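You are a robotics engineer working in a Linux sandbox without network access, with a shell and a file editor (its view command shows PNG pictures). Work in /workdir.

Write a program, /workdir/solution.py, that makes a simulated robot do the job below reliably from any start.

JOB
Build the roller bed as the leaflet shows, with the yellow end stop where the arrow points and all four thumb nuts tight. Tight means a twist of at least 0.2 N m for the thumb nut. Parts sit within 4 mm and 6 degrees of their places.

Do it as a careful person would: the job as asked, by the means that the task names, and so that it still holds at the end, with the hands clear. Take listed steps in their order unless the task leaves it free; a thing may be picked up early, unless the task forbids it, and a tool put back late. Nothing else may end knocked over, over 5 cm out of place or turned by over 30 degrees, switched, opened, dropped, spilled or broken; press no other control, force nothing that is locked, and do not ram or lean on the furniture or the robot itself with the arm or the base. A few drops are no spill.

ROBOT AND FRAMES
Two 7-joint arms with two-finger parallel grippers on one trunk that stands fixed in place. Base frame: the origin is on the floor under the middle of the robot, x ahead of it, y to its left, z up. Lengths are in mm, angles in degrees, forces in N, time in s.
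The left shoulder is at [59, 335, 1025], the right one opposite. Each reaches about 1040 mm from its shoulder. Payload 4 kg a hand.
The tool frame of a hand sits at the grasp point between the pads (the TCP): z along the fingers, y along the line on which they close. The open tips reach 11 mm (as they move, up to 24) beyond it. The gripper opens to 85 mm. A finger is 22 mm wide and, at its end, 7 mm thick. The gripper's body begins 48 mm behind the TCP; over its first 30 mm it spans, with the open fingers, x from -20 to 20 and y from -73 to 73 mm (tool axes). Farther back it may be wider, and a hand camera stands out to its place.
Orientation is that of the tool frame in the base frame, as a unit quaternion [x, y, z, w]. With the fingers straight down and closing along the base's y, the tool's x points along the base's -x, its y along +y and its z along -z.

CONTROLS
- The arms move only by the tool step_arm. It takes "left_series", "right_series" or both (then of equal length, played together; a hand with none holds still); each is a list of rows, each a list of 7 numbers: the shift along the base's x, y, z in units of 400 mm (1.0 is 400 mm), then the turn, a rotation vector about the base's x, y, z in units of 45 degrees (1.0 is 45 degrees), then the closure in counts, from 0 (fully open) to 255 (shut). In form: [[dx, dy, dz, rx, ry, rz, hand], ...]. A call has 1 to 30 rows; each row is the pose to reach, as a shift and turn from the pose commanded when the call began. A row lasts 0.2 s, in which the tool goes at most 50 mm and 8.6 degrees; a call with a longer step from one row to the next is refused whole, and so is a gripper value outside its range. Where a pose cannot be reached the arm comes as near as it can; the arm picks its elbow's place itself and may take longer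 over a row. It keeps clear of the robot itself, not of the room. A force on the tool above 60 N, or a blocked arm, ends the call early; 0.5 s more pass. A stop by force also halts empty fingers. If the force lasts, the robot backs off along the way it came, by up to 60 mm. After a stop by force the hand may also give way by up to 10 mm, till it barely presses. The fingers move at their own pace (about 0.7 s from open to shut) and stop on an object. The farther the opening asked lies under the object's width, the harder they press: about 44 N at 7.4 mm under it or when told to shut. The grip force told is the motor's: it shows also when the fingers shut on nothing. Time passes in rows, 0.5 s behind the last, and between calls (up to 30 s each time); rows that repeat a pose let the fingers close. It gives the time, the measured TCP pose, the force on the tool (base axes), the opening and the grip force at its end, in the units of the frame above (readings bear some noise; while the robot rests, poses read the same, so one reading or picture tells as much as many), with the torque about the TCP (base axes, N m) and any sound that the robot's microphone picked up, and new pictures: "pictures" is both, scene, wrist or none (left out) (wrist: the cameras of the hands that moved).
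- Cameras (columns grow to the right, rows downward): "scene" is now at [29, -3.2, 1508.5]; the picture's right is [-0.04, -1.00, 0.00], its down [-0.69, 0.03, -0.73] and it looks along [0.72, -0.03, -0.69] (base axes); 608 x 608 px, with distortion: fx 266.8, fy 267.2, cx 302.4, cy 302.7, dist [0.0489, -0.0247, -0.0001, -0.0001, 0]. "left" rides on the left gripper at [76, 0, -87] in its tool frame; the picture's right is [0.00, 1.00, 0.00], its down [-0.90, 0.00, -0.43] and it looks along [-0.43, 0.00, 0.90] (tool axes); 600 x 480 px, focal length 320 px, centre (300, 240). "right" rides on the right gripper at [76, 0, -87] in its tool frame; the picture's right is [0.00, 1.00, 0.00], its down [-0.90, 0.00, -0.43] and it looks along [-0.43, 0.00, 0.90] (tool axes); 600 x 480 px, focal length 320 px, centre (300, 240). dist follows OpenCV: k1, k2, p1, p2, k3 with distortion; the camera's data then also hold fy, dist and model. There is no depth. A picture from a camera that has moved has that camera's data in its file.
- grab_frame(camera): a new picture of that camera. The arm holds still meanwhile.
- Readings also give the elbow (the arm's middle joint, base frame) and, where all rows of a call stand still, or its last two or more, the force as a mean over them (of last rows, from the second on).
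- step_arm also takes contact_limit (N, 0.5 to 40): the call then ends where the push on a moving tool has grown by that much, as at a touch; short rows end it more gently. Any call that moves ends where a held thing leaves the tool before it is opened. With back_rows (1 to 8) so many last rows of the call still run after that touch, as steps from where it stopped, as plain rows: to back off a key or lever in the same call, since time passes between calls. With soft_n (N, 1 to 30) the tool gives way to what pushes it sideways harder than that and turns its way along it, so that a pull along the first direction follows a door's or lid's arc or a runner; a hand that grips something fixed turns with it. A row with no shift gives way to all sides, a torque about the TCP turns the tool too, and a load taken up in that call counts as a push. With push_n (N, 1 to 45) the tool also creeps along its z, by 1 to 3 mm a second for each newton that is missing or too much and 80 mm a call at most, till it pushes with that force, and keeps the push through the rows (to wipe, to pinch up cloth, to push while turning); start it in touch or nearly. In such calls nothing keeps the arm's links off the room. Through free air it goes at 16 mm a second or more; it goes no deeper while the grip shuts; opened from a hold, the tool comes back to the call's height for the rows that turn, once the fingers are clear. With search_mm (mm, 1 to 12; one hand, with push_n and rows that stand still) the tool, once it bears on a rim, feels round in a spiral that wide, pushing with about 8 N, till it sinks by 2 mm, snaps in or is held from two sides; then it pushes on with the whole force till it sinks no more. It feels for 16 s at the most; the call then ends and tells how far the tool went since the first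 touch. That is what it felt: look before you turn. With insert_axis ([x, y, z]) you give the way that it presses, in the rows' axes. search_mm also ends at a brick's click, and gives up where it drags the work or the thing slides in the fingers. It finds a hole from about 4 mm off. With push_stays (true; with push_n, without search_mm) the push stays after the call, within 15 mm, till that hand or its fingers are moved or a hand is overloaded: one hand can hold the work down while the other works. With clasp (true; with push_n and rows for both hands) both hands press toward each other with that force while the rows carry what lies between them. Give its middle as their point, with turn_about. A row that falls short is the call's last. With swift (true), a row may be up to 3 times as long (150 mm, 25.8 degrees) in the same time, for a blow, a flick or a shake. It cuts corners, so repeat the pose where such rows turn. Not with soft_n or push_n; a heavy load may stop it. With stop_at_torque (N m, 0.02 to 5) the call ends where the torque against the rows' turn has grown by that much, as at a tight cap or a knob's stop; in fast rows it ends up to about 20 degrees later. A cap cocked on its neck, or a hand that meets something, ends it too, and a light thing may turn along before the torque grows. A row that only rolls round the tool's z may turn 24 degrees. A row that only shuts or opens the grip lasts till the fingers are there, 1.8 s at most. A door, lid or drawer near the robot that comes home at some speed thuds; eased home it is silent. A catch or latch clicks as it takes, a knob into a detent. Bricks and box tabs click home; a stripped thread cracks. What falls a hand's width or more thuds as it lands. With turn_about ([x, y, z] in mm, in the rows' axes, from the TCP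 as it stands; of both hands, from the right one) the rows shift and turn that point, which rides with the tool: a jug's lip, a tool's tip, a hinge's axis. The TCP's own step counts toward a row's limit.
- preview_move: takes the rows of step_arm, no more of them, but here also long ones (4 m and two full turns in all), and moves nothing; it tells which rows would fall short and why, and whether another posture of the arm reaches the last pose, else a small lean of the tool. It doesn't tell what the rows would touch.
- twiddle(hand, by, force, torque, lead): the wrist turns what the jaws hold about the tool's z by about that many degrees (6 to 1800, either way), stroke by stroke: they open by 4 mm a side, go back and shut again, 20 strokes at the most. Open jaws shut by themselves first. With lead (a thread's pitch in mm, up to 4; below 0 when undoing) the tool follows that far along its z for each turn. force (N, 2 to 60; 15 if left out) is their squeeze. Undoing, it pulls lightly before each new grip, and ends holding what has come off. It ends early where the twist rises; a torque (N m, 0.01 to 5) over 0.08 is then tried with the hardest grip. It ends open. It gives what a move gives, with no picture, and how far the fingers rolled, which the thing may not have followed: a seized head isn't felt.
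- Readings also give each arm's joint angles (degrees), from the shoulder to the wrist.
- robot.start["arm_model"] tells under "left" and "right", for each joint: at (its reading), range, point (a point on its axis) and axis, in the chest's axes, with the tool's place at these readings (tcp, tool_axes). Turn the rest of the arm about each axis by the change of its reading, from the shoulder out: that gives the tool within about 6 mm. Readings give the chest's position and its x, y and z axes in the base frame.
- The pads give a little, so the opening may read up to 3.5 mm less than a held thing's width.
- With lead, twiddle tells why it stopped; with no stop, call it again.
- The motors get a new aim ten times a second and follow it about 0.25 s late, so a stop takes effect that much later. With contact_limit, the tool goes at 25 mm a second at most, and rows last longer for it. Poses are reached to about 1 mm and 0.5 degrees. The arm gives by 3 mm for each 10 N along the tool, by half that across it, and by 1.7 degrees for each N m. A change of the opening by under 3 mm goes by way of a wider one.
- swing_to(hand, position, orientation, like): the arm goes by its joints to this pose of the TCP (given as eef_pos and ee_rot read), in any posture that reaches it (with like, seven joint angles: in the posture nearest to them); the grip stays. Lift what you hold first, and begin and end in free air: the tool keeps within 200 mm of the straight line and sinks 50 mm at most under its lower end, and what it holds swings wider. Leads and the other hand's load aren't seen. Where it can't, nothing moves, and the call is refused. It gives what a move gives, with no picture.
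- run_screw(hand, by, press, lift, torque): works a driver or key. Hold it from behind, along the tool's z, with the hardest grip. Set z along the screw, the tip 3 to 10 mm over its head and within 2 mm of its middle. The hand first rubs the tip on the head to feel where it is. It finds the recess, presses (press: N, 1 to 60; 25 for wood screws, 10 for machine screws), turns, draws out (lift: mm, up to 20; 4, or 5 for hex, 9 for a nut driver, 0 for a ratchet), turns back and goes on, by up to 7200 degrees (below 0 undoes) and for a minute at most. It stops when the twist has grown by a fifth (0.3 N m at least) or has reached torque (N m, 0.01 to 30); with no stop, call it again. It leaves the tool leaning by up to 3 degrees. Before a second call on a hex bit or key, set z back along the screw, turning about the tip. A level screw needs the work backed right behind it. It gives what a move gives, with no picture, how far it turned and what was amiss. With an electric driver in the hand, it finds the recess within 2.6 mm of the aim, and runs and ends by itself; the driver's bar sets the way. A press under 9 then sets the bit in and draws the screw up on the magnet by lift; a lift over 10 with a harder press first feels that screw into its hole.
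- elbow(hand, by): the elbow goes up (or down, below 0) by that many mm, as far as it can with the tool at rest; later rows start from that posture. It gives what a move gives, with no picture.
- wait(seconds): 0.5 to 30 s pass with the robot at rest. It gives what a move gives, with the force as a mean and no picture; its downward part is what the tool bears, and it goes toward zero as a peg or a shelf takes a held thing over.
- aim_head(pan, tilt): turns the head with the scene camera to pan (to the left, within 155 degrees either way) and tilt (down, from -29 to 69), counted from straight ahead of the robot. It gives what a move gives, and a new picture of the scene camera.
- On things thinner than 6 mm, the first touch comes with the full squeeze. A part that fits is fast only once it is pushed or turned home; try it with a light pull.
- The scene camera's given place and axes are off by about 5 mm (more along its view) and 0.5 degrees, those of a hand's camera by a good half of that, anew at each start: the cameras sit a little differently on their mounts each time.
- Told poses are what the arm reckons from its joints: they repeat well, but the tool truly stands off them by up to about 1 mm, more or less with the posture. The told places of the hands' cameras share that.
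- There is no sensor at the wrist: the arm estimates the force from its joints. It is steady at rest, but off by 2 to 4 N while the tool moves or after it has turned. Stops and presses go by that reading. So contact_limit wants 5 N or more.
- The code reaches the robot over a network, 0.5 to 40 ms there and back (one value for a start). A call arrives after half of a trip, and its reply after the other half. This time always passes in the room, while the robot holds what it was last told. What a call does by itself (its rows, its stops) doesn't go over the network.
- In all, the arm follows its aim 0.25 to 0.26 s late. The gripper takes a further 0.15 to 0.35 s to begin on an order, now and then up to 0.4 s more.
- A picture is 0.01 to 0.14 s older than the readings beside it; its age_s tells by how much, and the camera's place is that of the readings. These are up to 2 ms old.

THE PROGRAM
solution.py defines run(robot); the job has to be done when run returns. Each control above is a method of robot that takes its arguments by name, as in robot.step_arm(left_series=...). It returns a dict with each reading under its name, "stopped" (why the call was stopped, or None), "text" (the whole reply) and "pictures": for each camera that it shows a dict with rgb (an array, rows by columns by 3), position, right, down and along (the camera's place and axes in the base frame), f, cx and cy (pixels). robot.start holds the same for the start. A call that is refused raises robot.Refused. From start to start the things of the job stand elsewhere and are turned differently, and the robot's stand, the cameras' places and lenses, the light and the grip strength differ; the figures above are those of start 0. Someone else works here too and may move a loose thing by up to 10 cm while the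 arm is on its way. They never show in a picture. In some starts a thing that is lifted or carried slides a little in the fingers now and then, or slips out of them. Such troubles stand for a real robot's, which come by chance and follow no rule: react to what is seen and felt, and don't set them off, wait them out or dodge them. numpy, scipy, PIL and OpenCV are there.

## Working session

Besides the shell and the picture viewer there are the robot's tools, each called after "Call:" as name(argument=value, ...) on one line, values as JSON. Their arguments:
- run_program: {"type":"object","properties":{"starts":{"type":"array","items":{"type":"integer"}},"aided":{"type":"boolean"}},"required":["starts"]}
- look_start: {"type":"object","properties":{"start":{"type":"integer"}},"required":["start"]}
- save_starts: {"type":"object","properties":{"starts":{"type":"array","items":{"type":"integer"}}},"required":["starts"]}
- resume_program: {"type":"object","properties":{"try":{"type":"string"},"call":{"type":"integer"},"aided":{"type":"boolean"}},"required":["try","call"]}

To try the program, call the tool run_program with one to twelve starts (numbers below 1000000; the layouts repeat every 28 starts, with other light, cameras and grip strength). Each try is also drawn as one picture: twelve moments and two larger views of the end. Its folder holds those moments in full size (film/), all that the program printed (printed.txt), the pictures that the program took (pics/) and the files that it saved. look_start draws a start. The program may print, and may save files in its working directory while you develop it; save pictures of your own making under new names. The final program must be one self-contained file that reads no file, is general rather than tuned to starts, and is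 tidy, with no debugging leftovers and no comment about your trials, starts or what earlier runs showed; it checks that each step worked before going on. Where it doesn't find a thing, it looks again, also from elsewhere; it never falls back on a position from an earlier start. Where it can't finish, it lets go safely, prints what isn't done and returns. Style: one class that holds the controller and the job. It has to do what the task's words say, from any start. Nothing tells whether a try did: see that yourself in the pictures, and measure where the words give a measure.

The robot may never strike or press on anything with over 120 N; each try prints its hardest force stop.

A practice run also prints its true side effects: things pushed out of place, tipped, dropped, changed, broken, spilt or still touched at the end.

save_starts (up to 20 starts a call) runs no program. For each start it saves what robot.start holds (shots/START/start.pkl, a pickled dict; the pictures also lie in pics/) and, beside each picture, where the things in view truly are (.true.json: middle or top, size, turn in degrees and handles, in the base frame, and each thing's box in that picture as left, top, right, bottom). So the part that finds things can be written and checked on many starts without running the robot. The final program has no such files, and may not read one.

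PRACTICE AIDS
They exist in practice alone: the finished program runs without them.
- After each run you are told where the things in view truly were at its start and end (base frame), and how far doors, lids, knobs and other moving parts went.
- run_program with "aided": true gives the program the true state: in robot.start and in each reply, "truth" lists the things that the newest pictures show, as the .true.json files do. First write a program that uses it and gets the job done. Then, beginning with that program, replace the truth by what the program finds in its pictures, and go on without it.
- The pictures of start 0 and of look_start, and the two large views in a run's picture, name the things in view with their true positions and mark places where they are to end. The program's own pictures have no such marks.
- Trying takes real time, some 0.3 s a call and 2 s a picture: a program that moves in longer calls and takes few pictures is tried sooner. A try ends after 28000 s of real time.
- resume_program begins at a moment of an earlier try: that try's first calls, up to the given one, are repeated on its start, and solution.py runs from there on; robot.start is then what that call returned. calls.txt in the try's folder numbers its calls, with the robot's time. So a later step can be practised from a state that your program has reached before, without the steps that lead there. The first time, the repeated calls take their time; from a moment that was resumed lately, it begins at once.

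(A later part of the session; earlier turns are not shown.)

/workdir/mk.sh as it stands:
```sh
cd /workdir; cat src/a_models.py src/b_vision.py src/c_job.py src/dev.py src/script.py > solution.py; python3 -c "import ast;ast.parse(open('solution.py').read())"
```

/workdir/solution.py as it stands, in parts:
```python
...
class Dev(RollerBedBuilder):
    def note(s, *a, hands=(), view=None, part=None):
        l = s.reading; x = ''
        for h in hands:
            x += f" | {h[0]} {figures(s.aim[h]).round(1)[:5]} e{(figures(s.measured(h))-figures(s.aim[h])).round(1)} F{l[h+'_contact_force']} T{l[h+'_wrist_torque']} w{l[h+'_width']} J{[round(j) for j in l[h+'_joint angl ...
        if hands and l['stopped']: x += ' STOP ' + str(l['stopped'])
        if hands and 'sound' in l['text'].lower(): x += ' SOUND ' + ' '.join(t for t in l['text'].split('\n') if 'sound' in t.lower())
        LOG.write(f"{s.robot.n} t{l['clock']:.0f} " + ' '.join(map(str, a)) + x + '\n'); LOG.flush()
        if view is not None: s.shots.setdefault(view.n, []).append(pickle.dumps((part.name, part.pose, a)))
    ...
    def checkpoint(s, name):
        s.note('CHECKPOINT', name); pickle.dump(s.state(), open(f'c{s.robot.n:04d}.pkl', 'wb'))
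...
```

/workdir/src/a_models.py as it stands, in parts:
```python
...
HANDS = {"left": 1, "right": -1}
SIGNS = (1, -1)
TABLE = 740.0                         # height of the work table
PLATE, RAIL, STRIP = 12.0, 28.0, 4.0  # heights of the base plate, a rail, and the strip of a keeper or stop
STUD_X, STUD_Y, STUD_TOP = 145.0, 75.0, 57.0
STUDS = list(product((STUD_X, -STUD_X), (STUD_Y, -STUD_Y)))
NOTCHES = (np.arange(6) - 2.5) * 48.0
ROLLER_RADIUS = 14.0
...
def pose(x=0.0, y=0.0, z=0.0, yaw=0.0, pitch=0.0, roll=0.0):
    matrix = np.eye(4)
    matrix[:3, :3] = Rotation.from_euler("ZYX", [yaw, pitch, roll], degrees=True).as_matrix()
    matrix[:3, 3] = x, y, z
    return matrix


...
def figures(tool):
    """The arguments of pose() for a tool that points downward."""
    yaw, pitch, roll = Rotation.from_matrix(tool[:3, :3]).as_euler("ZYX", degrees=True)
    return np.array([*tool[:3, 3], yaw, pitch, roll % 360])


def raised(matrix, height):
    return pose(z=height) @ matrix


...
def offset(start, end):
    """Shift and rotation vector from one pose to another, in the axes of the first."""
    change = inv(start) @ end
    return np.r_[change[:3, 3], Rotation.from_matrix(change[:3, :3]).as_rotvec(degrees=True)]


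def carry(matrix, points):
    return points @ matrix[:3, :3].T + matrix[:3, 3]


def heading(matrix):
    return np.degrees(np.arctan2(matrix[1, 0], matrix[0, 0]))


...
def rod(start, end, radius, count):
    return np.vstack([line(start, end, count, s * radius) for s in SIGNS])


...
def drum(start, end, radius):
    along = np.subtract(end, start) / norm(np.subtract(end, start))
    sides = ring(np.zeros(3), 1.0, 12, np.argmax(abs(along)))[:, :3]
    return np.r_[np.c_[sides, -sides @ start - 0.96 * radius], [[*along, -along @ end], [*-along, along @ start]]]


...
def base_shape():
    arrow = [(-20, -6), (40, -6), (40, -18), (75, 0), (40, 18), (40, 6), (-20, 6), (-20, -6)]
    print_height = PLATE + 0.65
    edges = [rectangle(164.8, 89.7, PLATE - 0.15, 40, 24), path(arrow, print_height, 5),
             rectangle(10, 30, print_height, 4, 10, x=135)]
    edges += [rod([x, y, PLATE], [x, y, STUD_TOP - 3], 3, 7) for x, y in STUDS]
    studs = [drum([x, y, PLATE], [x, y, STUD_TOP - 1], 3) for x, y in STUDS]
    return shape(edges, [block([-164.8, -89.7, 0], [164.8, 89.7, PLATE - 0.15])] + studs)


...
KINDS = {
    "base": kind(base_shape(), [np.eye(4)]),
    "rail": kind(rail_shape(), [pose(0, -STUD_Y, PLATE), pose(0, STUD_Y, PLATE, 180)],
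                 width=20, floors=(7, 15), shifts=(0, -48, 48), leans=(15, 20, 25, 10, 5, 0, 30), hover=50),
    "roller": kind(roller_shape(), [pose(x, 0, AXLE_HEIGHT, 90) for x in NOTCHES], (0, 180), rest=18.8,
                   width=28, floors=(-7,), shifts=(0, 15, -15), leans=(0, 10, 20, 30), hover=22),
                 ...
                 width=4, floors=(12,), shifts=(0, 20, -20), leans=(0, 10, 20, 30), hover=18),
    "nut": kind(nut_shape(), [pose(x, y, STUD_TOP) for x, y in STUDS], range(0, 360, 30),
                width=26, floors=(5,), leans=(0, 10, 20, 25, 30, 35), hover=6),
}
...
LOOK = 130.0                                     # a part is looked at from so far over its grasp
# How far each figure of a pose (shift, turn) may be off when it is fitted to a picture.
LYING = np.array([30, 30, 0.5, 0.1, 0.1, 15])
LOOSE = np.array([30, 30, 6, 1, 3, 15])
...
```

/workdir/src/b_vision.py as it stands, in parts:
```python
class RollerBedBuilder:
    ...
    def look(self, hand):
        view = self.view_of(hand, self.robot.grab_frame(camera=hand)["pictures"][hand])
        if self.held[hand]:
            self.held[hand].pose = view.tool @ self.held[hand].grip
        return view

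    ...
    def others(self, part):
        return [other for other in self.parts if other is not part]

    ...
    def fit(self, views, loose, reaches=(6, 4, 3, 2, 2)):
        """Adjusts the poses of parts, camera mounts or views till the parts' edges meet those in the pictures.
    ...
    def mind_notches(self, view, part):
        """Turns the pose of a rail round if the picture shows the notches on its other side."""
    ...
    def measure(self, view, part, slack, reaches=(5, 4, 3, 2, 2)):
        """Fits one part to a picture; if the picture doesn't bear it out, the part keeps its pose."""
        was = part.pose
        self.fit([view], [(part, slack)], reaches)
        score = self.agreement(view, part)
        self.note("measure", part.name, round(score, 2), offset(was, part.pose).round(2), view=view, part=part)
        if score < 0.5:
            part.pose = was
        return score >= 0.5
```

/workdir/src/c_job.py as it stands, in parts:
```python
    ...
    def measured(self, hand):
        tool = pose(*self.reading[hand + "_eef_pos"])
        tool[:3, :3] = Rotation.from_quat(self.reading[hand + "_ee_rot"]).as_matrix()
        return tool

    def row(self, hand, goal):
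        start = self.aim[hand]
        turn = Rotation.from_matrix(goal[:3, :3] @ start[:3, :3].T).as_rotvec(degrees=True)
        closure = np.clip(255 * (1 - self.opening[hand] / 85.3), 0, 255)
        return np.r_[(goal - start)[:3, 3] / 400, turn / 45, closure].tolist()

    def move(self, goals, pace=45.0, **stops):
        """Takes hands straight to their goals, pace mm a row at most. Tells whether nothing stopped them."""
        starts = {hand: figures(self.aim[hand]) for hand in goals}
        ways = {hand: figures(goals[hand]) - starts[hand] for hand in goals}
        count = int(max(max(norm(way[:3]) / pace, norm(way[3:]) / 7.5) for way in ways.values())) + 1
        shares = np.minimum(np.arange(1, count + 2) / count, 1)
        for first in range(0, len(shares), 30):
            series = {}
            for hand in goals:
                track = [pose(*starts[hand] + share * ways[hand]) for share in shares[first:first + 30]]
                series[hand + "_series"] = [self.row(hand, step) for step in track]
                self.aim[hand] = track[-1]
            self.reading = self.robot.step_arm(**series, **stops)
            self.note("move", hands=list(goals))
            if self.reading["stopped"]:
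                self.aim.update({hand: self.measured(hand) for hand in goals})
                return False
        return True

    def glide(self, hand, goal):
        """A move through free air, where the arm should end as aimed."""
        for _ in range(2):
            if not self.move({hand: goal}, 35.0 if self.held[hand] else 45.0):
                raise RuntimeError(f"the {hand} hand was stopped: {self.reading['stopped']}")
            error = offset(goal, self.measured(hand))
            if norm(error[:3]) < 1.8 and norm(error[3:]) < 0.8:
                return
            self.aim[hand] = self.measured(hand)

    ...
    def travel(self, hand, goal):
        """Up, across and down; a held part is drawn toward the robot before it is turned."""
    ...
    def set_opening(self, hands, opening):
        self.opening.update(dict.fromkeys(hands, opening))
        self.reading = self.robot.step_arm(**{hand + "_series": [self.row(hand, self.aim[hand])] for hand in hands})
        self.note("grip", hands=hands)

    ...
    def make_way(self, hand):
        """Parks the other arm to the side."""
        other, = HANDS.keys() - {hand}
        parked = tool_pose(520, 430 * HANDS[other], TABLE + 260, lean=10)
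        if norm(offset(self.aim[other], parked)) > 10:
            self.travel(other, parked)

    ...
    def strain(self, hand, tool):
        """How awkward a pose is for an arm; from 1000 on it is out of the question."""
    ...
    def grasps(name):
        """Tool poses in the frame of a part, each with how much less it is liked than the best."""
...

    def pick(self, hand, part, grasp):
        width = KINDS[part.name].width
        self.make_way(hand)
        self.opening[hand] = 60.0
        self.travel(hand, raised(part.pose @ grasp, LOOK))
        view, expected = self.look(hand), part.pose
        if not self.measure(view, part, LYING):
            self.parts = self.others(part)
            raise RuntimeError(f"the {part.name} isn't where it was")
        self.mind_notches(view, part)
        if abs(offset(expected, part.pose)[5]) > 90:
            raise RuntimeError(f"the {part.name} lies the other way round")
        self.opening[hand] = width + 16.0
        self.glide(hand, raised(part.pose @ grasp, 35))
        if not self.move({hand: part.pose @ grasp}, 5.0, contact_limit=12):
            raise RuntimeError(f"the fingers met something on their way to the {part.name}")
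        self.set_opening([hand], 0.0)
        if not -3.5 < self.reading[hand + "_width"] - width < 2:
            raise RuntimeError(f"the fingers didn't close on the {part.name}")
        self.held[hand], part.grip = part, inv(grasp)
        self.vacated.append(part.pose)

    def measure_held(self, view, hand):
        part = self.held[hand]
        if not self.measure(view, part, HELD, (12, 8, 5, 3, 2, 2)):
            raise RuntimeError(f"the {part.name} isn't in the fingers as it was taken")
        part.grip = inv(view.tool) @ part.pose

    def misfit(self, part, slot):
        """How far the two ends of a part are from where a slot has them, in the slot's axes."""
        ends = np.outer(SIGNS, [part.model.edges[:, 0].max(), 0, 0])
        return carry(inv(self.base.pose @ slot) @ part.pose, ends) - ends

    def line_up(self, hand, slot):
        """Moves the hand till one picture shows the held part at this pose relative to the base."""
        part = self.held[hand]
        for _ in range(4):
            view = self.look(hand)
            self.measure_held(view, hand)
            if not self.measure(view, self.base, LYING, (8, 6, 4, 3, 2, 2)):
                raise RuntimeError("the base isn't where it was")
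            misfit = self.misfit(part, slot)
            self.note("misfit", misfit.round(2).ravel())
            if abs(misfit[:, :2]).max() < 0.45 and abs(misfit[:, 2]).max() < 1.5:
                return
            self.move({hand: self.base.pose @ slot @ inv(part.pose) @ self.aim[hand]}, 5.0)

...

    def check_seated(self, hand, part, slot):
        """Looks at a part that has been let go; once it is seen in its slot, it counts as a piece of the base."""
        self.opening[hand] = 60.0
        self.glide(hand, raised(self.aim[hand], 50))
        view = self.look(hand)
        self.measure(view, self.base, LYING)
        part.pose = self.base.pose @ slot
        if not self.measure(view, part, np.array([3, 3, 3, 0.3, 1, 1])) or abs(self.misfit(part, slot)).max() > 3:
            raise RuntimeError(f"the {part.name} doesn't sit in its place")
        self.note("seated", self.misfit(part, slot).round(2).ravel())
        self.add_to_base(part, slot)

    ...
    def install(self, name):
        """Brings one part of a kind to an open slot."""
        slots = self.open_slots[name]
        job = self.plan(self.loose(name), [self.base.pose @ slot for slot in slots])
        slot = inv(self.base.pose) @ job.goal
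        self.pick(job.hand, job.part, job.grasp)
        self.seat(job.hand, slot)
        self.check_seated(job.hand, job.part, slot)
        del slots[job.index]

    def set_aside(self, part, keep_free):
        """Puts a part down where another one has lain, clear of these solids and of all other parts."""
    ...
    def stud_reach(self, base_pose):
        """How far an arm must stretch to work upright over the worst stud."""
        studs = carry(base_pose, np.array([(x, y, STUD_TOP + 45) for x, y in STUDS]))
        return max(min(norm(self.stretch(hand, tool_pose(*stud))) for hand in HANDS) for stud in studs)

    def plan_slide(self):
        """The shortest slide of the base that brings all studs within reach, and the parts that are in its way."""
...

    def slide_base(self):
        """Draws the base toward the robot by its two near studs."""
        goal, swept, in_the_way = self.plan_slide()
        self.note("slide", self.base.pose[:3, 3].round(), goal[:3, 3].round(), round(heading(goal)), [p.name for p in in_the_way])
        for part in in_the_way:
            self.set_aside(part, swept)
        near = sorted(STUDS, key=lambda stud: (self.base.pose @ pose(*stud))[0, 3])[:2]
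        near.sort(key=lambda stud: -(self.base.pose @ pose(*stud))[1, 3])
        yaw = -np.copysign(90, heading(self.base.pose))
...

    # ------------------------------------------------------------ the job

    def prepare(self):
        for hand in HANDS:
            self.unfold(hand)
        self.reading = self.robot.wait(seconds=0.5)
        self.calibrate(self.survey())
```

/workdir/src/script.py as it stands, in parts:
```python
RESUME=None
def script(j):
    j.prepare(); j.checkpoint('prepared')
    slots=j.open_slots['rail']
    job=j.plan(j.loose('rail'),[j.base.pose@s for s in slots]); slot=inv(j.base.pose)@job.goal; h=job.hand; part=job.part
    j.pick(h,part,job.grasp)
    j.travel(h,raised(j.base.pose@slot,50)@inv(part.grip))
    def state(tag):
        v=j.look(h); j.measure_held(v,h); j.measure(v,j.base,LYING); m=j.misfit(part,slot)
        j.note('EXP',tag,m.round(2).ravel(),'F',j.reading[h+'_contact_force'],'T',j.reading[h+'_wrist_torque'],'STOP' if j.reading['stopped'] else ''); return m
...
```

View /workdir/pics/m.png

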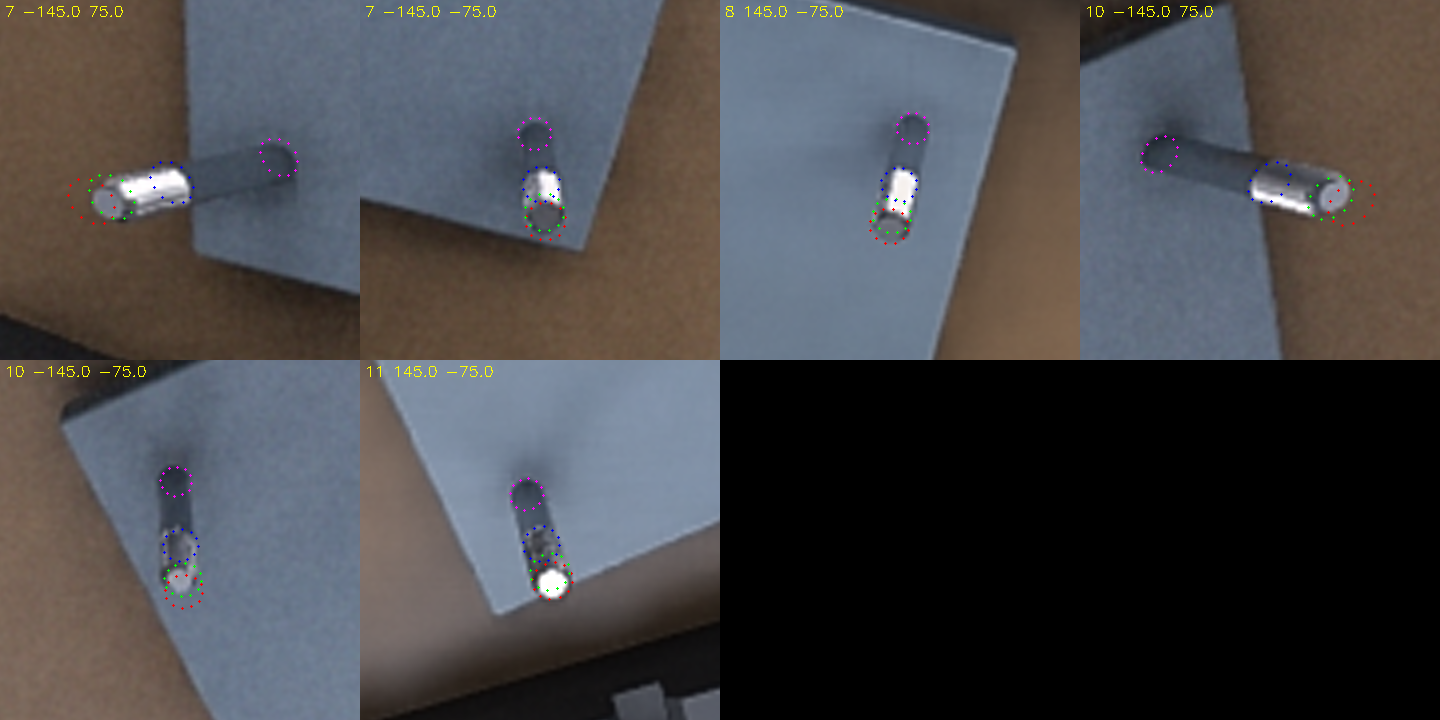

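```bash
cd /workdir && python3 - <<'EOF'
s=open('src/a_models.py').read()
s=s.replace("""STUD_X, STUD_Y, STUD_TOP = 145.0, 75.0, 57.0
STUDS = list(product((STUD_X, -STUD_X), (STUD_Y, -STUD_Y)))
""","""STUD_X, STUD_Y = 145.0, 75.0
STUDS = np.array([(x, s * STUD_Y, top) for x, top in ((STUD_X, 57), (-STUD_X, 53)) for s in SIGNS])  # their tips
THREAD = 17.0                         # length of a stud's thread
""")
s=s.replace("""    edges += [rod([x, y, PLATE], [x, y, STUD_TOP - 3], 3, 7) for x, y in STUDS]
    studs = [drum([x, y, PLATE], [x, y, STUD_TOP - 1], 3) for x, y in STUDS]
""","""    edges += [rod([x, y, PLATE], [x, y, top - 1], 3, 7) for x, y, top in STUDS]
    studs = [drum([x, y, PLATE], [x, y, top - 1], 3) for x, y, top in STUDS]
""")
s=s.replace("[pose(x, y, STUD_TOP) for x, y in STUDS]","[pose(*stud) for stud in STUDS]").replace("width=26, floors=(5,)","width=26, floors=(8,)")
s=s.replace("LYING = np.array([30, 30, 0.5, 0.1, 0.1, 15])","LYING = np.array([30, 30, 0.4, 0.05, 0.05, 15])")
open('src/a_models.py','w').write(s)

s=open('src/c_job.py').read()
a=s.index("    def move(self"); b=s.index("    def glide(")
s=s[:a]+'''    def follow(self, tracks, **stops):
        """Takes hands through lists of poses. Tells whether nothing stopped them."""
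        for first in range(0, max(map(len, tracks.values())), 30):
            stretch = {hand: track[first:first + 30] for hand, track in tracks.items()}
            series = {hand + "_series": [self.row(hand, step) for step in stretch[hand]] for hand in tracks}
            self.reading = self.robot.step_arm(**series, **stops)
            for hand in tracks:
                self.aim[hand] = stretch[hand][-1]
            self.note("move", hands=list(tracks))
            if self.reading["stopped"]:
                self.aim.update({hand: self.measured(hand) for hand in tracks})
            self.check_hold()
            if self.reading["stopped"]:
                return False
        return True

    def check_hold(self):
        for hand, part in self.held.items():
            if part and self.reading[hand + "_width"] < KINDS[part.name].width * 0.6:
                self.held[hand], self.parts = None, self.others(part)
                raise RuntimeError(f"the {part.name} slipped out of the fingers")

    def move(self, goals, pace=45.0, **stops):
        """Takes hands straight to their goals, pace mm a row at most."""
        starts = {hand: figures(self.aim[hand]) for hand in goals}
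        ways = {hand: figures(goals[hand]) - starts[hand] for hand in goals}
        count = int(max(max(norm(way[:3]) / pace, norm(way[3:]) / 7.5) for way in ways.values())) + 1
        shares = np.minimum(np.arange(1, count + 2) / count, 1)
        return self.follow({hand: [pose(*starts[hand] + share * ways[hand]) for share in shares] for hand in goals},
                           **stops)

    def wiggle(self, hand, goal, radius):
        """Lowers the hand in small circles, so that holes find their studs."""
        drop = self.aim[hand][2, 3] - goal[2, 3]
        count = max(int(drop / 0.45), 12)
        turns = np.arange(1, count) * np.pi / 3
        track = [pose(radius * np.cos(turn), radius * np.sin(turn), drop * (1 - step / count)) @ goal
                 for step, turn in enumerate(turns, 1)]
        self.follow({hand: track + [goal] * 2})

'''+s[b:]

a=s.index("    def pick(self"); b=s.index("    def measure_held(")
s=s[:a]+'''    def take_hold(self, hand, part, grasp, width):
        """Looks at a part from above, and closes the fingers on it."""
        self.make_way(hand)
        self.opening[hand] = 60.0
        self.travel(hand, raised(part.pose @ grasp, LOOK))
        view, expected = self.look(hand), part.pose
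        if not self.measure(view, part, LYING):
            raise RuntimeError(f"the {part.name} isn't where it was")
        self.mind_notches(view, part)
        if abs(offset(expected, part.pose)[5]) > 90:
            raise RuntimeError(f"the {part.name} lies the other way round")
        self.opening[hand] = width + 16.0
        self.glide(hand, raised(part.pose @ grasp, 35))
        if not self.measure(self.look(hand), part, LYING):
            raise RuntimeError(f"the {part.name} isn't where it was")
        if not self.move({hand: part.pose @ grasp}, 5.0, contact_limit=14):
            raise RuntimeError(f"the fingers met something on their way to the {part.name}")
        self.set_opening([hand], 0.0)
        if not -3.5 < self.reading[hand + "_width"] - width < 2:
            raise RuntimeError(f"the fingers didn't close on the {part.name}")

    def pick(self, hand, part, grasp):
        self.take_hold(hand, part, grasp, KINDS[part.name].width)
        self.held[hand], part.grip = part, inv(grasp)
        self.vacated.append(part.pose)

'''+s[b:]

a=s.index("    def line_up(self"); b=s.index("    def check_seated(")
s=s[:a]+'''    def inspect(self, hand, slot):
        """Measures the held part and the base in one picture, and gives the misfit."""
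        view = self.look(hand)
        self.measure_held(view, hand)
        if not self.measure(view, self.base, LYING):
            raise RuntimeError("the base isn't where it was")
        self.note("misfit", self.misfit(self.held[hand], slot).round(2).ravel(), self.reading[hand + "_contact_force"])
        return self.misfit(self.held[hand], slot)

    def over(self, hand, slot, height):
        """The tool pose that has the held part so high over a slot."""
        return raised(self.base.pose @ slot, height) @ inv(self.held[hand].grip)

    def line_up(self, hand, slot):
        """Brings the held part right over its slot."""
        hover = KINDS[self.held[hand].name].hover
        for _ in range(3):
            self.glide(hand, self.over(hand, slot, hover))
            if abs(self.inspect(hand, slot) - [0, 0, hover]).max() < 3:
                return
        raise RuntimeError(f"the {self.held[hand].name} doesn't keep still in the fingers")

    def thread_on(self, hand, slot, radius):
        """Lowers a rail, keeper or stop onto its two studs. Tells whether both holes took them."""
        studs = carry(inv(slot), STUDS)
        tips = studs[abs(studs[:, 1]) < 1, 2]
        self.move({hand: self.over(hand, slot, tips.max() + 2)}, 3.0)
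        self.wiggle(hand, self.over(hand, slot, tips.min() - 5), radius)
        if self.inspect(hand, slot)[:, 2].max() > tips.min() - 2:
            return False
        if tips.min() > THREAD:
            self.move({hand: self.over(hand, slot, tips.max() - THREAD + 2.5)}, 3.0)
            self.wiggle(hand, self.over(hand, slot, tips.min() - THREAD - 5), 1.5)
            return self.inspect(hand, slot)[:, 2].max() < tips.min() - THREAD - 2
        return True

    def release(self, hand):
        part, self.held[hand] = self.held[hand], None
        self.set_opening([hand], KINDS[part.name].width + 9.0)
        self.glide(hand, raised(self.aim[hand], 40))

    def seat(self, hand, slot):
        part = self.held[hand]
        self.travel(hand, self.over(hand, slot, KINDS[part.name].hover))
        for radius in (1.2, 1.8, 2.4, 1.5):
            self.line_up(hand, slot)
            if part.name == "roller" or self.thread_on(hand, slot, radius):
                self.move({hand: self.over(hand, slot, 0)}, 4.0, contact_limit=14)
                if self.inspect(hand, slot)[:, 2].max() < 3:
                    return self.release(hand)
            self.move({hand: raised(self.aim[hand], KINDS[part.name].hover - self.misfit(part, slot)[:, 2].min())}, 6.0)
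        raise RuntimeError(f"the {part.name} doesn't go into its place")

'''+s[b:]
s=s.replace("""        studs = carry(base_pose, np.array([(x, y, STUD_TOP + 45) for x, y in STUDS]))
""","""        studs = carry(base_pose, STUDS + [0, 0, 45])
""")
a=s.index("    def slide_base("); b=s.index("    # ------------------------------------------------------------ the job")
s=s[:a]+'''    def slide_base(self, rail_slot):
        """Draws the base toward the robot by a rail that sits on it."""
        goal, swept, in_the_way = self.plan_slide()
        self.note("slide", self.base.pose[:3, 3].round(), goal[:3, 3].round(), round(heading(goal)), [p.name for p in in_the_way])
        for part in in_the_way:
            self.set_aside(part, swept)
        options = [(dislike + sum(self.strain(hand, raised(place @ rail_slot @ grasp, 50)) for place in (self.base.pose, goal)),
                    hand, rail_slot @ grasp) for hand, (grasp, dislike) in product(HANDS, self.grasps("rail"))]
        _, hand, grasp = min(options, key=lambda option: option[0])
        self.take_hold(hand, self.base, grasp, KINDS["rail"].width)
        self.move({hand: pose(-3) @ goal @ grasp}, 5.0)
        slid = self.measured(hand) @ inv(grasp)
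        self.base.pose = pose(*slid[:2, 3], TABLE, heading(slid))
        self.aim[hand] = self.base.pose @ grasp
        self.set_opening([hand], KINDS["rail"].width + 16)
        self.glide(hand, raised(self.aim[hand], 90))
        if not self.measure(self.look(hand), self.base, LYING, (10, 8, 6, 4, 3, 2)):
            raise RuntimeError("the base isn't where it was slid")

'''+s[b:]
s=s.replace("""        self.aim[hand] = self.base.pose @ grasp
        self.set_opening([hand], KINDS["rail"].width + 16)""","""        self.move({hand: self.base.pose @ grasp}, 5.0)
        self.set_opening([hand], KINDS["rail"].width + 16)""")
s=s.replace("""        del slots[job.index]
""","""        del slots[job.index]
        return slot
""")
open('src/c_job.py','w').write(s)

s=open('src/b_vision.py').read()
s=s.replace("""        was = part.pose
        self.fit([view], [(part, slack)], reaches)
""","""        was = part.pose
        if part is self.base:
            part.pose = pose(*was[:2, 3], TABLE, heading(was))
        self.fit([view], [(part, slack)], reaches)
""")
open('src/b_vision.py','w').write(s)
open('src/script.py','w').write('''RESUME=None
def script(j):
    j.prepare(); j.checkpoint('prepared')
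    slot=j.install('rail'); j.checkpoint('rail')
    j.slide_base(slot); j.checkpoint('slid')
    for name in ('rail','roller','keeper','stop'):
        while j.open_slots[name]:
            j.install(name); j.checkpoint(name)
''')
EOF
sh mk.sh; grep -n STUD_TOP solution.py
```

```text
(no output)
```

Call:
run_program(starts=[28,8,15,18], aided=true)

```text
start 28: the program ran to its end; ended at 384 s after 270 calls; force stops 0; side effects: none; picture: runs/012_start28/film.png
truly, at the start (base frame, mm): roller bed base middle [684.0, -26.0, 769.0], turned -91.0 degrees; notched rail middle [688.0, 181.0, 754.0], turned -2.0 degrees; keeper strip middle [682.0, 251.0, 751.0], turned -1.0 degrees; notched rail middle [701.0, -227.0, 754.0], turned -3.0 degrees; keeper strip middle [773.0, -280.0, 751.0], turned 1.0 degrees; roller middle [547.0, 381.0, 759.0], turned -91.0 degrees; roller middle [607.0, 381.0, 759.0], turned -91.0 degrees; roller middle [667.0, 380.0, 759.0], turned -91.0 degrees; roller middle [568.0, -440.0, 759.0], turned -74.0 degrees; roller middle [626.0, -423.0, 759.0], turned -74.0 degrees; roller middle [683.0, -407.0, 759.0], turned -74.0 degrees; end stop middle [546.0, 15.0, 756.0], turned -96.0 degrees; thumb nut middle [821.0, 299.0, 749.0], turned 4.0 degrees; thumb nut middle [826.0, -367.0, 749.0], turned -19.0 degrees; thumb nut middle [769.0, -368.0, 749.0], turned 12.0 degrees; roller rest middle [607.0, 381.0, 745.0], turned -91.0 degrees
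truly, at the end (base frame, mm): roller bed base middle [656.0, -23.0, 769.0], turned -92.0 degrees; notched rail middle [580.0, -21.0, 766.0], turned -92.0 degrees; keeper strip middle [580.0, -21.0, 791.0], turned -92.0 degrees; notched rail middle [731.0, -25.0, 766.0], turned 88.0 degrees; keeper strip middle [731.0, -26.0, 791.0], turned 88.0 degrees; roller middle [659.0, 48.0, 775.0], turned -2.0 degrees; roller middle [654.0, 1.0, 775.0], turned -2.0 degrees; roller middle [653.0, -143.0, 775.0], turned 178.0 degrees; roller middle [655.0, -95.0, 775.0], turned 178.0 degrees; roller middle [656.0, -48.0, 775.0], turned 178.0 degrees; end stop middle [652.0, -168.0, 800.0], turned -2.0 degrees; thumb nut middle [750.0, 376.0, 749.0], turned 15.0 degrees; thumb nut middle [826.0, -367.0, 749.0], turned -19.0 degrees; thumb nut middle [769.0, -368.0, 749.0], turned 12.0 degrees; roller rest middle [626.0, -423.0, 745.0], turned -74.0 degrees; roller bed leaflet middle [1015.0, 84.0, 873.0], turned -81.0 degrees

start 8: the program ran to its end; ended at 264 s after 190 calls; force stops 0; side effects: bed roller is still touched; picture: runs/012_start8/film.png
truly, at the start (base frame, mm): roller bed base middle [692.0, -6.0, 769.0], turned -90.0 degrees; notched rail middle [700.0, 185.0, 754.0], turned 0.0 degrees; keeper strip middle [694.0, 233.0, 751.0], turned -1.0 degrees; notched rail middle [755.0, -214.0, 754.0], turned 5.0 degrees; keeper strip middle [675.0, -276.0, 751.0], turned 2.0 degrees; roller middle [573.0, 397.0, 759.0], turned -101.0 degrees; roller middle [632.0, 385.0, 759.0], turned -101.0 degrees; roller middle [691.0, 374.0, 759.0], turned -101.0 degrees; roller middle [570.0, -425.0, 759.0], turned -102.0 degrees; roller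 middle [629.0, -437.0, 759.0], turned -102.0 degrees; roller middle [688.0, -450.0, 759.0], turned -102.0 degrees; end stop middle [559.0, -7.0, 756.0], turned -79.0 degrees; thumb nut middle [813.0, 309.0, 749.0], turned -11.0 degrees; thumb nut middle [819.0, 382.0, 749.0], turned 28.0 degrees; thumb nut middle [773.0, -339.0, 749.0], turned 17.0 degrees; thumb nut middle [756.0, -430.0, 749.0], turned 15.0 degrees
truly, at the end (base frame, mm): roller bed base middle [658.0, -8.0, 769.0], turned -90.0 degrees; notched rail middle [583.0, -8.0, 766.0], turned -90.0 degrees; keeper strip middle [694.0, 233.0, 751.0], turned -1.0 degrees; notched rail middle [734.0, -8.0, 766.0], turned 90.0 degrees; keeper strip middle [675.0, -276.0, 751.0], turned 2.0 degrees; roller middle [659.0, 112.0, 775.0], turned 0.0 degrees; roller middle [659.0, 64.0, 794.0], turned 0.0 degrees; roller middle [690.0, 374.0, 759.0], turned -101.0 degrees; roller middle [660.0, -128.0, 775.0], turned -180.0 degrees; roller middle [660.0, -80.0, 775.0], turned -180.0 degrees; roller middle [660.0, -32.0, 775.0], turned 180.0 degrees; end stop middle [650.0, 185.0, 756.0], turned 0.0 degrees; thumb nut middle [773.0, -339.0, 749.0], turned 17.0 degrees; thumb nut middle [756.0, -430.0, 749.0], turned 15.0 degrees; roller rest middle [629.0, -437.0, 745.0], turned -102.0 degrees; roller rest middle [631.0, 385.0, 745.0], turned -101.0 degrees
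checkpoint(name)
    ~~~~~~~~~^^^^^^
  File "solution.py", line 785, in install
    self.seat(job.hand, slot)
    ~~~~~~~~~^^^^^^^^^^^^^^^^
  File "solution.py", line 758, in seat
    raise RuntimeError(f"the {part.name} doesn't go into its place")
RuntimeError: the roller doesn't go into its place

start 15: the program ran to its end; ended at 289 s after 206 calls; force stops 0; side effects: bed roller is still touched; picture: runs/012_start15/film.png
truly, at the start (base frame, mm): roller bed base middle [692.0, -12.0, 769.0], turned -94.0 degrees; notched rail middle [682.0, 189.0, 754.0], turned 0.0 degrees; keeper strip middle [720.0, 250.0, 751.0], turned 0.0 degrees; notched rail middle [801.0, -226.0, 754.0], turned 6.0 degrees; keeper strip middle [681.0, -294.0, 751.0], turned 3.0 degrees; roller middle [548.0, 381.0, 759.0], turned -94.0 degrees; roller middle [608.0, 377.0, 759.0], turned -94.0 degrees; roller middle [668.0, 373.0, 759.0], turned -94.0 degrees; roller middle [557.0, -460.0, 759.0], turned -87.0 degrees; roller middle [617.0, -456.0, 759.0], turned -87.0 degrees; roller middle [677.0, -453.0, 759.0], turned -87.0 degrees; end stop middle [550.0, -85.0, 756.0], turned -94.0 degrees; thumb nut middle [726.0, 305.0, 749.0], turned 31.0 degrees; thumb nut middle [806.0, 362.0, 749.0], turned -15.0 degrees; thumb nut middle [876.0, -338.0, 749.0], turned 31.0 degrees; thumb nut middle [750.0, -408.0, 749.0], turned -34.0 degrees
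truly, at the end (base frame, mm): roller bed base middle [660.0, -9.0, 769.0], turned -92.0 degrees; notched rail middle [585.0, -5.0, 766.0], turned -92.0 degrees; keeper strip middle [720.0, 250.0, 751.0], turned 0.0 degrees; notched rail middle [735.0, -11.0, 766.0], turned 88.0 degrees; keeper strip middle [681.0, -294.0, 751.0], turned 3.0 degrees; roller middle [666.0, 111.0, 775.0], turned -2.0 degrees; roller middle [664.0, 63.0, 775.0], turned -2.0 degrees; roller middle [662.0, 15.0, 775.0], turned -2.0 degrees; roller middle [656.0, -128.0, 775.0], turned 178.0 degrees; roller middle [657.0, -80.0, 775.0], turned 178.0 degrees; roller middle [659.0, -33.0, 794.0], turned 177.0 degrees; end stop middle [633.0, 200.0, 756.0], turned 0.0 degrees; thumb nut middle [726.0, 305.0, 749.0], turned 31.0 degrees; thumb nut middle [806.0, 362.0, 749.0], turned -15.0 degrees; thumb nut middle [750.0, -408.0, 749.0], turned -34.0 degrees; roller rest middle [608.0, 377.0, 745.0], turned -94.0 degrees
checkpoint(name)
    ~~~~~~~~~^^^^^^
  File "solution.py", line 785, in install
    self.seat(job.hand, slot)
    ~~~~~~~~~^^^^^^^^^^^^^^^^
  File "solution.py", line 758, in seat
    raise RuntimeError(f"the {part.name} doesn't go into its place")
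RuntimeError: the roller doesn't go into its place

start 18: the program ran to its end; ended at 310 s after 220 calls; force stops 0; side effects: bed keeper on the floor; picture: runs/012_start18/film.png
truly, at the start (base frame, mm): roller bed base middle [735.0, -36.0, 769.0], turned -85.0 degrees; notched rail middle [696.0, 188.0, 754.0], turned -5.0 degrees; keeper strip middle [700.0, 237.0, 751.0], turned 0.0 degrees; notched rail middle [704.0, -238.0, 754.0], turned -2.0 degrees; keeper strip middle [695.0, -296.0, 751.0], turned -2.0 degrees; roller middle [564.0, 348.0, 759.0], turned -77.0 degrees; roller middle [623.0, 362.0, 759.0], turned -77.0 degrees; roller middle [681.0, 376.0, 759.0], turned -77.0 degrees; roller middle [558.0, -426.0, 759.0], turned -86.0 degrees; roller middle [618.0, -421.0, 759.0], turned -86.0 degrees; roller middle [678.0, -417.0, 759.0], turned -86.0 degrees; end stop middle [567.0, -36.0, 756.0], turned -96.0 degrees; thumb nut middle [784.0, 296.0, 749.0], turned -22.0 degrees; thumb nut middle [841.0, -366.0, 749.0], turned 13.0 degrees; thumb nut middle [742.0, -436.0, 749.0], turned -20.0 degrees; roller rest middle [618.0, -421.0, 745.0], turned -86.0 degrees
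truly, at the end (base frame, mm): roller bed base middle [657.0, -23.0, 769.0], turned -87.0 degrees; notched rail middle [582.0, -26.0, 766.0], turned -87.0 degrees; keeper strip middle [290.0, -47.0, 6.0], turned -84.0 degrees; notched rail middle [732.0, -19.0, 766.0], turned 93.0 degrees; keeper strip middle [695.0, -296.0, 751.0], turned -2.0 degrees; roller middle [652.0, 97.0, 775.0], turned 3.0 degrees; roller middle [654.0, 49.0, 775.0], turned 3.0 degrees; roller middle [657.0, 1.0, 775.0], turned 3.0 degrees; roller middle [664.0, -143.0, 775.0], turned -177.0 degrees; roller middle [662.0, -94.0, 775.0], turned -177.0 degrees; roller middle [660.0, -46.0, 775.0], turned -177.0 degrees; end stop middle [747.0, 183.0, 756.0], turned -5.0 degrees; thumb nut middle [784.0, 296.0, 749.0], turned -22.0 degrees; thumb nut middle [778.0, 399.0, 749.0], turned 17.0 degrees; thumb nut middle [841.0, -366.0, 749.0], turned 13.0 degrees; thumb nut middle [742.0, -436.0, 749.0], turned -20.0 degrees
     **stops)
                       ^^^^^^^^
  File "solution.py", line 532, in follow
    self.check_hold()
    ~~~~~~~~~~~~~~~^^
  File "solution.py", line 541, in check_hold
    raise RuntimeError(f"the {part.name} slipped out of the fingers")
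RuntimeError: the keeper slipped out of the fingers
```

```bash
cd /workdir; W=175 ./lg 012_start18 203 222; echo; W=175 ./lg 012_start8 168 192; tail -1 runs/012_start*/log.txt
```

```text
203 t288 move | r [658.5 -47.1 812.6 3. 0. ] e[0.1 0.2 0.5 0.2 0.2 0.1] F[2.0, 2.4, 0.1] w27.2
204 t288 measure roller 0.66 [0.26 0.06 -0.82 -0. -0.71 0.25]
204 t288 measure base 0.91 [0.21 0.66 0.24 0.03 0.06 -0.06]
204 t288 misfit [0.29 0.65 22.08 0.31 -0.63 20.5 ] [2.0, 2.4, 0.1]
205 t290 move | r [659.1 -47.3 791.7 2.7 0.7] e[0. 0.2 2.1 0. -0.3 0.1] F[-3.4, -0.8, 1.4] w27.2
206 t290 measure roller 0.7 [0.52 -0. -0.24 -0. 0.55 -0.02]
206 t290 measure base 0.85 [0.23 -0.04 0.25 -0.02 -0.06 0.09]
206 t290 misfit [0.93 -0.07 1.46 0.93 0.18 1.94] [-3.4, -0.8, 1.4]
207 t292 grip | r [659.1 -47.3 791.7 2.7 0.7] e[0.1 0.3 0. 0. 0.2 0.2] F[-0.6, 0.5, 0.2] w36.7
208 t292 move | r [659.1 -47.3 831.7 2.7 0.7] e[0.4 -0.3 0.6 0. -0. -0. ] F[0.2, 0.5, -0.8] w36.7
209 t294 move | r [659.1 -47.3 881.7 2.7 0.7] e[0.5 0.3 0.6 0. -0. 0.1] F[-0.7, -0.4, -1.0] w59.6
210 t294 measure base 0.91 [0. -0.1 -0.18 0. 0. -0.02]
210 t294 measure roller 0.79 [0.48 0.15 -0.94 0. 0.69 -0.23]
210 t294 seated [0.48 -0.16 -1.87 0.49 0.47 -0. ]
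210 t294 CHECKPOINT roller
210 t294 plan keeper left 16 [719. 236. 772. 0. -20. 180.] [584. -47. 813. -87. -20. 180.]
211 t297 move | r [520. -430. 1000. 0. -10.] e[0.1 -0.5 0.5 -0. 0.1 0.2] F[-0.7, 2.1, -0.7] w59.6
212 t299 move | l [719.3 236.2 902.4 0.1 -20. ] e[0. 0.1 -0.4 -0.1 -0. -0. ] F[1.7, -0.3, -2.3] w59.6
213 t299 measure keeper 0.93 [-0.09 -0.6 0.04 0. -0. -0.02]
214 t300 move | l [719.2 235.6 807.4 0. -20. ] e[0.4 0.2 0.6 -0. -0.1 -0. ] F[2.6, 0.5, -1.6] w19.6
215 t300 measure keeper 0.9 [0.19 0.22 -0.05 -0.01 -0. -0.04]
216 t303 move | l [719.4 235.8 772.4 -0. -20. ] e[0.4 0.3 -0.2 0. -0. 0. ] F[0.4, 0.0, -2.0] w19.6
217 t304 grip | l [719.4 235.8 772.4 -0. -20. ] e[0.6 0.2 0. 0. -0. 0. ] F[-0.2, -1.6, 0.0] w4.0
218 t305 move | l [719.4 235.8 838.1 -0. -20. ] e[0.4 -0. -0.1 0. -0. 0. ] F[0.9, -1.1, -1.2] w4.0
219 t307 move | l [583.9 235.8 838.1 -0. -20. ] e[0.1 0.1 -0.1 0. -0.1 0. ] F[0.5, -2.3, -1.1] w4.0
220 t310 move | l [583.9 -46.9 838.1 -87. -20. ] e[0.2 0.1 0.6 -0.2 0.2 0.3] F[1.1, -0.8, -1.6] w0.0 STOP row 13 (left hand): the held thing left the tool

168 t241 move | l [631.4 385.6 838.6 -100.5 -0. ] e[-0. -0.5 -0.4 -0.1 0.1 -0.1] F[0.9, -1.4, -1.4] w27.4
169 t245 move | l [659.4 63.3 838.6 0.1 0.1] e[-0.1 -0.4 -0.3 0.1 -0.1 0.2] F[-0.8, 0.3, -0.7] w27.4
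170 t246 move | l [659.4 63.3 812.7 0.1 0.1] e[-0.5 0.3 -0.4 0.1 -0.1 0.3] F[-1.1, -0.6, -1.7] w27.4
171 t247 move | l [659.4 63.3 812.7 0.1 0.1] e[-0.3 0.3 0.3 0.1 -0.1 0.3] F[-1.2, -0.3, -1.6] w27.4
172 t247 measure roller 0.81 [0.21 0.34 1.73 -0. 0.04 -0.02]
172 t247 measure base 0.85 [-0.53 -0.09 -0.6 0.01 -0.01 0.02]
172 t247 misfit [-0.01 0.38 23.96 -0.01 0.32 24.14] [-1.2, -0.3, -1.6]
173 t249 move | l [659.5 64.2 788.4 0.2 0.1] e[0. -0.6 2.5 0.1 -0.1 0.2] F[-0.6, 1.1, 5.0] w27.4
174 t249 measure roller 0.67 [0.53 0.07 -0.09 0. -1.11 -0.08]
174 t249 measure base 0.72 [0.07 0.27 0.14 0.01 0.02 -0.01]
174 t249 misfit [0.18 0.51 3.33 0.2 0.6 0.49] [-0.6, 1.1, 5.0]
175 t251 move | l [659.5 64.2 809.9 0.2 0.1] e[-0.6 -0.2 -0.2 0.1 -0.1 0.3] F[0.9, 0.6, -1.8] w27.4
176 t252 move | l [660. 64.2 810.6 0.2 -1. ] e[-0.2 -0.2 -0.3 -0. -0. 0.1] F[0.6, 0.8, -0.7] w27.4
177 t252 measure roller 0.82 [-0.53 -0.07 0.16 0. 1.1 0.08]
177 t252 measure base 0.82 [-0.14 -0.16 -0.07 -0. -0.01 0. ]
177 t252 misfit [-0.94 0.11 20.18 -0.91 0. 22.94] [0.6, 0.8, -0.7]
178 t254 move | l [659.6 64.2 788.4 0.2 0.1] e[0.5 -0.2 2.5 0.1 -0.2 0.2] F[-0.4, 0.5, 3.2] w27.4
179 t254 measure roller 0.78 [0.47 0.03 -0.14 0. -1.23 -0. ]
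179 t254 measure base 0.74 [0.05 -0.03 0.06 0. 0. -0.04]
179 t254 misfit [-0.42 0.14 3.37 -0.39 -0.14 0.45] [-0.4, 0.5, 3.2]
180 t255 move | l [659.6 64.2 809.9 0.2 0.1] e[-0.4 0.3 0.1 0.1 0. 0.3] F[1.3, 0.2, -1.3] w27.4
181 t256 move | l [659.7 64.2 810.6 0.1 -1.2] e[-0.5 0.2 0.1 0.1 0.2 0.2] F[0.6, 0.4, 0.1] w27.4
182 t256 measure roller 0.79 [-0.45 -0.04 0.29 0. 1. 0.04]
182 t256 measure base 0.75 [-0.13 0.07 -0.21 -0.01 -0. 0.02]
182 t256 misfit [-0.18 -0.16 21.2 -0.16 -0.55 23.23] [0.6, 0.4, 0.1]
183 t258 move | l [659.6 64.3 788.1 0.1 -0.1] e[0.2 -0. 2.8 0.1 -0.2 0.2] F[-1.0, 0.2, 3.2] w27.4
184 t258 measure roller 0.78 [0.52 0.06 -0.36 0. -1.36 -0.08]
184 t258 measure base 0.72 [0.33 -0.28 0.28 0.01 0.01 -0.02]
184 t258 misfit [-0.15 -0.18 3.38 -0.11 -0.44 0.21] [-1.0, 0.2, 3.2]
185 t260 move | l [659.6 64.3 809.9 0.1 -0.1] e[-0.1 0.1 0.3 0.1 0.1 0.2] F[0.9, -0.3, -2.9] w27.4
186 t261 move | l [659.5 64. 810.8 0.2 -1.5] e[-0.4 -0.4 0.2 0.1 0. 0. ] F[0.2, -0.8, -1.7] w27.4
187 t261 measure roller 0.75 [-0.55 -0.05 0.22 0. 1.35 0.07]
187 t261 measure base 0.78 [-0.27 -0.06 -0.24 -0.01 -0.01 -0. ]
187 t261 misfit [-0.41 0.4 20.44 -0.37 -0.04 24.05] [0.2, -0.8, -1.7]
188 t263 move | l [659.2 64.3 788.3 0.1 -0.2] e[0.8 -0.6 2.4 0.2 -0.2 0.2] F[-0.8, -0.5, 3.7] w27.4
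189 t263 measure roller 0.69 [0.6 0.02 -0.15 0. -1.19 0.01]
189 t263 measure base 0.77 [0.05 0.33 0.09 0. 0. 0.03]
189 t263 misfit [-0.03 0.19 3.48 -0. -0.33 0.56] [-0.8, -0.5, 3.7]
190 t264 move | l [659.2 64.3 809.7 0.1 -0.2] e[0.3 0.1 0.2 0.3 0.2 0.2] F[0.0, -1.6, -2.5] w27.4tail: option used in invalid context -- 1
```

```bash
cd /workdir && W=120 ./lg 012_start28 0 400 'misfit|seated|plan|slide|STOP' | sed 's/t[0-9]* //'
```

```text
11 plan rail left 17 [684. 181. 773. -2. -15. 180.] [609. -20. 785. -91. -15. 180.]
24 misfit [0.12 1.13 50.21 0.12 0.04 49.99] [1.5, -0.9, 0.0]
27 misfit [-0.3 0.02 35.54 -0.3 0.31 35.43] [1.7, -1.2, 0.0]
30 misfit [0.64 -0.35 18.26 0.64 -0.33 18.8 ] [1.3, -1.0, -1.0]
32 misfit [0.09 0.24 0.82 0.09 -0.39 0.53] [0.2, 1.3, 0.6]
36 seated [0.01 0.39 0.58 0.01 0.39 0.79]
36 slide [683. -26. 740.] [644. -14. 740.] -90 ['stop']
36 plan stop left 17 [546. 14. 776. -96. -0. 180.] [639. 194. 776. -2. 0. 180.]
62 plan rail right 23 [694. -226. 773. -3. -25. 180.] [731. -32. 785. 89. -25. 180.]
73 misfit [-0.58 -0.1 50.84 -0.57 0.83 50.18] [-0.3, -1.3, -2.7]
76 misfit [-0.23 -0.36 35.72 -0.23 0.61 35.32] [-0.5, -0.8, -2.9]
79 misfit [-0.06 -0.88 19.34 -0.06 0.52 18.59] [-0.7, -2.2, -3.2]
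81 misfit [0.14 0.41 0.39 0.15 -0.41 0.19] [1.6, 1.1, 0.4]
85 seated [-0.14 -0.58 0.05 -0.14 -0.55 0.07]
85 plan roller left 16 [546. 381. 775. -91. 0. 180.] [659. 97. 791. -1. 0. 180.]
97 misfit [0.74 0.02 22.52 0.74 -0.3 22.75] [-0.9, 0.3, -1.6]
99 misfit [-0.06 -0.2 2.21 -0.06 -0.23 1.01] [1.3, -0.6, 2.7]
103 seated [0.05 0.11 0.63 0.05 0.23 -0.57]
103 plan roller left 17 [606. 381. 775. -90. 0. 180.] [658. 49. 791. -2. 0. 180.]
114 misfit [-0.42 -1.08 22.78 -0.42 -1.05 23.66] [-0.4, 0.3, -2.2]
116 misfit [-0.83 0.15 2.52 -0.83 0.18 1.42] [-1.3, 1.4, 4.4]
120 seated [-0.49 0.25 0.59 -0.47 0.56 -1.54]
120 plan roller right 17 [569. -441. 775. 106. -0. 180.] [653. -143. 791. -1. 0. 180.]
132 misfit [0.38 0.08 23.53 0.38 -0.86 23.53] [0.0, -1.3, 1.3]
134 misfit [0.86 -0.11 0.63 0.87 0.34 2.19] [0.0, 0.3, 1.4]
138 seated [0.82 -0.07 -2.07 0.83 0.45 -0.13]
138 plan roller left 18 [666. 380. 775. -90. 0. 180.] [657. 0. 791. -1. 0. 180.]
150 misfit [-1.05 -0.69 23.51 -1.05 -0.05 23.74] [-0.9, -0.1, -1.5]
152 misfit [-0.62 -0.5 2.5 -0.6 -0.03 0.65] [0.9, -0.2, 1.0]
156 seated [-0.83 0.07 0.61 -0.81 0.37 -1.42]
156 plan roller right 18 [626. -424. 775. 106. -0. 180.] [655. -95. 791. -1. 0. 180.]
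168 misfit [0.38 0.38 22.33 0.38 -0.84 22.96] [0.9, -0.3, 1.0]
170 misfit [0.14 0.04 0.36 0.17 0.23 3.3 ] [-2.0, 0.0, 3.1]
173 misfit [1.12 -0.38 23.39 1.14 -0.22 20.77] [-0.5, 0.1, -1.4]
175 misfit [0.61 -0.22 0.25 0.64 0.14 3.08] [-1.8, 1.2, 3.2]
178 misfit [0.71 -0.7 24. 0.74 -0.65 21. ] [0.4, -0.7, -1.1]
180 misfit [0.58 -0.23 0.5 0.6 0.19 2.86] [-1.2, 1.1, 2.3]
184 seated [0.44 -0.27 -1.01 0.44 0.19 0.01]
184 plan roller right 19 [684. -407. 775. 106. -0. 180.] [656. -47. 791. -1. 0. 180.]
195 misfit [1.21 -0.17 22.19 1.21 -0.96 21.75] [1.4, -0.2, 2.1]
197 misfit [0.09 -0.5 1.07 0.09 0.24 2.3 ] [0.6, 0.0, 0.4]
201 seated [-0.15 -0.41 -0.74 -0.14 0.39 0.46]
201 plan keeper left 16 [701. 250. 772. -1. -20. 180.] [581. -41. 813. -91. -20. 180.]
214 misfit [0.41 -0.18 25.21 0.44 -2.26 21.22] [0.5, -0.6, 0.8]
216 misfit [0.03 -0.4 25.79 0.07 0.01 20.92] [0.5, 0.3, 0.6]
218 misfit [0.26 -0.02 20.4 0.27 0.64 22.49] [2.0, -0.5, -0.1]
221 misfit [0.79 -0.55 9.43 0.8 -0.42 7.85] [1.8, -1.6, -0.7]
223 misfit [0.85 -1.89 1.51 0.86 0.35 -0.99] [0.5, 1.1, 3.3]
227 seated [1.09 -0.98 1.01 1.09 0.36 2.08]
227 plan keeper right 27 [791. -280. 772. 1. -30. 180.] [731. -8. 813. 89. -30. 180.]
240 misfit [-0.57 2.08 23.72 -0.55 0.51 21.14] [0.3, -0.9, -2.1]
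243 misfit [-1.53 -0.24 8.56 -1.53 0.28 8.12] [0.8, 0.8, -2.0]
245 misfit [-1.24 -0.48 1.49 -1.23 0.71 -1.37] [1.1, -1.6, -0.1]
249 seated [-1.21 -0.59 1.97 -1.2 0.59 -0.11]
249 plan stop left 27 [633. 194. 778. -2. -20. 180.] [646. -168. 823. -2. -20. 180.]
261 misfit [-1.56 0.28 15.59 -1.53 -0.59 18.67] [-0.3, 0.1, 0.4]
264 misfit [-0.42 -0.8 7.56 -0.42 -0.64 8.09] [0.3, 1.1, -0.4]
266 misfit [-0.94 -0.44 -1.23 -0.93 -0.8 -0.15] [0.2, -0.9, -0.4]
270 seated [-0.56 -0.03 -0.23 -0.55 -0.59 1.02]
```

```bash
cd /workdir && ls runs/012_start18/film; tail -n 3 runs/012_start18/calls.txt | cut -c1-300; tail -n 2 runs/012_start28/log.txt | cut -c1-100; cat runs/012_start18/printed.txt | head -5; ls runs/012_start18 | grep -v '^[vc]0'
```

```text
00_0s.png
01_28s.png
02_46s.png
03_70s.png
04_86s.png
05_107s.png
06_127s.png
07_153s.png
08_181s.png
09_225s.png
10_267s.png
11_310s.png
218 305.4 s step_arm
219 306.9 s step_arm
220 310.2 s step_arm
270 t384 CHECKPOINT stop
real 479
     **stops)
                       ^^^^^^^^
  File "solution.py", line 532, in follow
    self.check_hold()
    ~~~~~~~~~~~~~~~^^
calls.txt
film
film.png
log.txt
pics
printed.txt
solution.py
```

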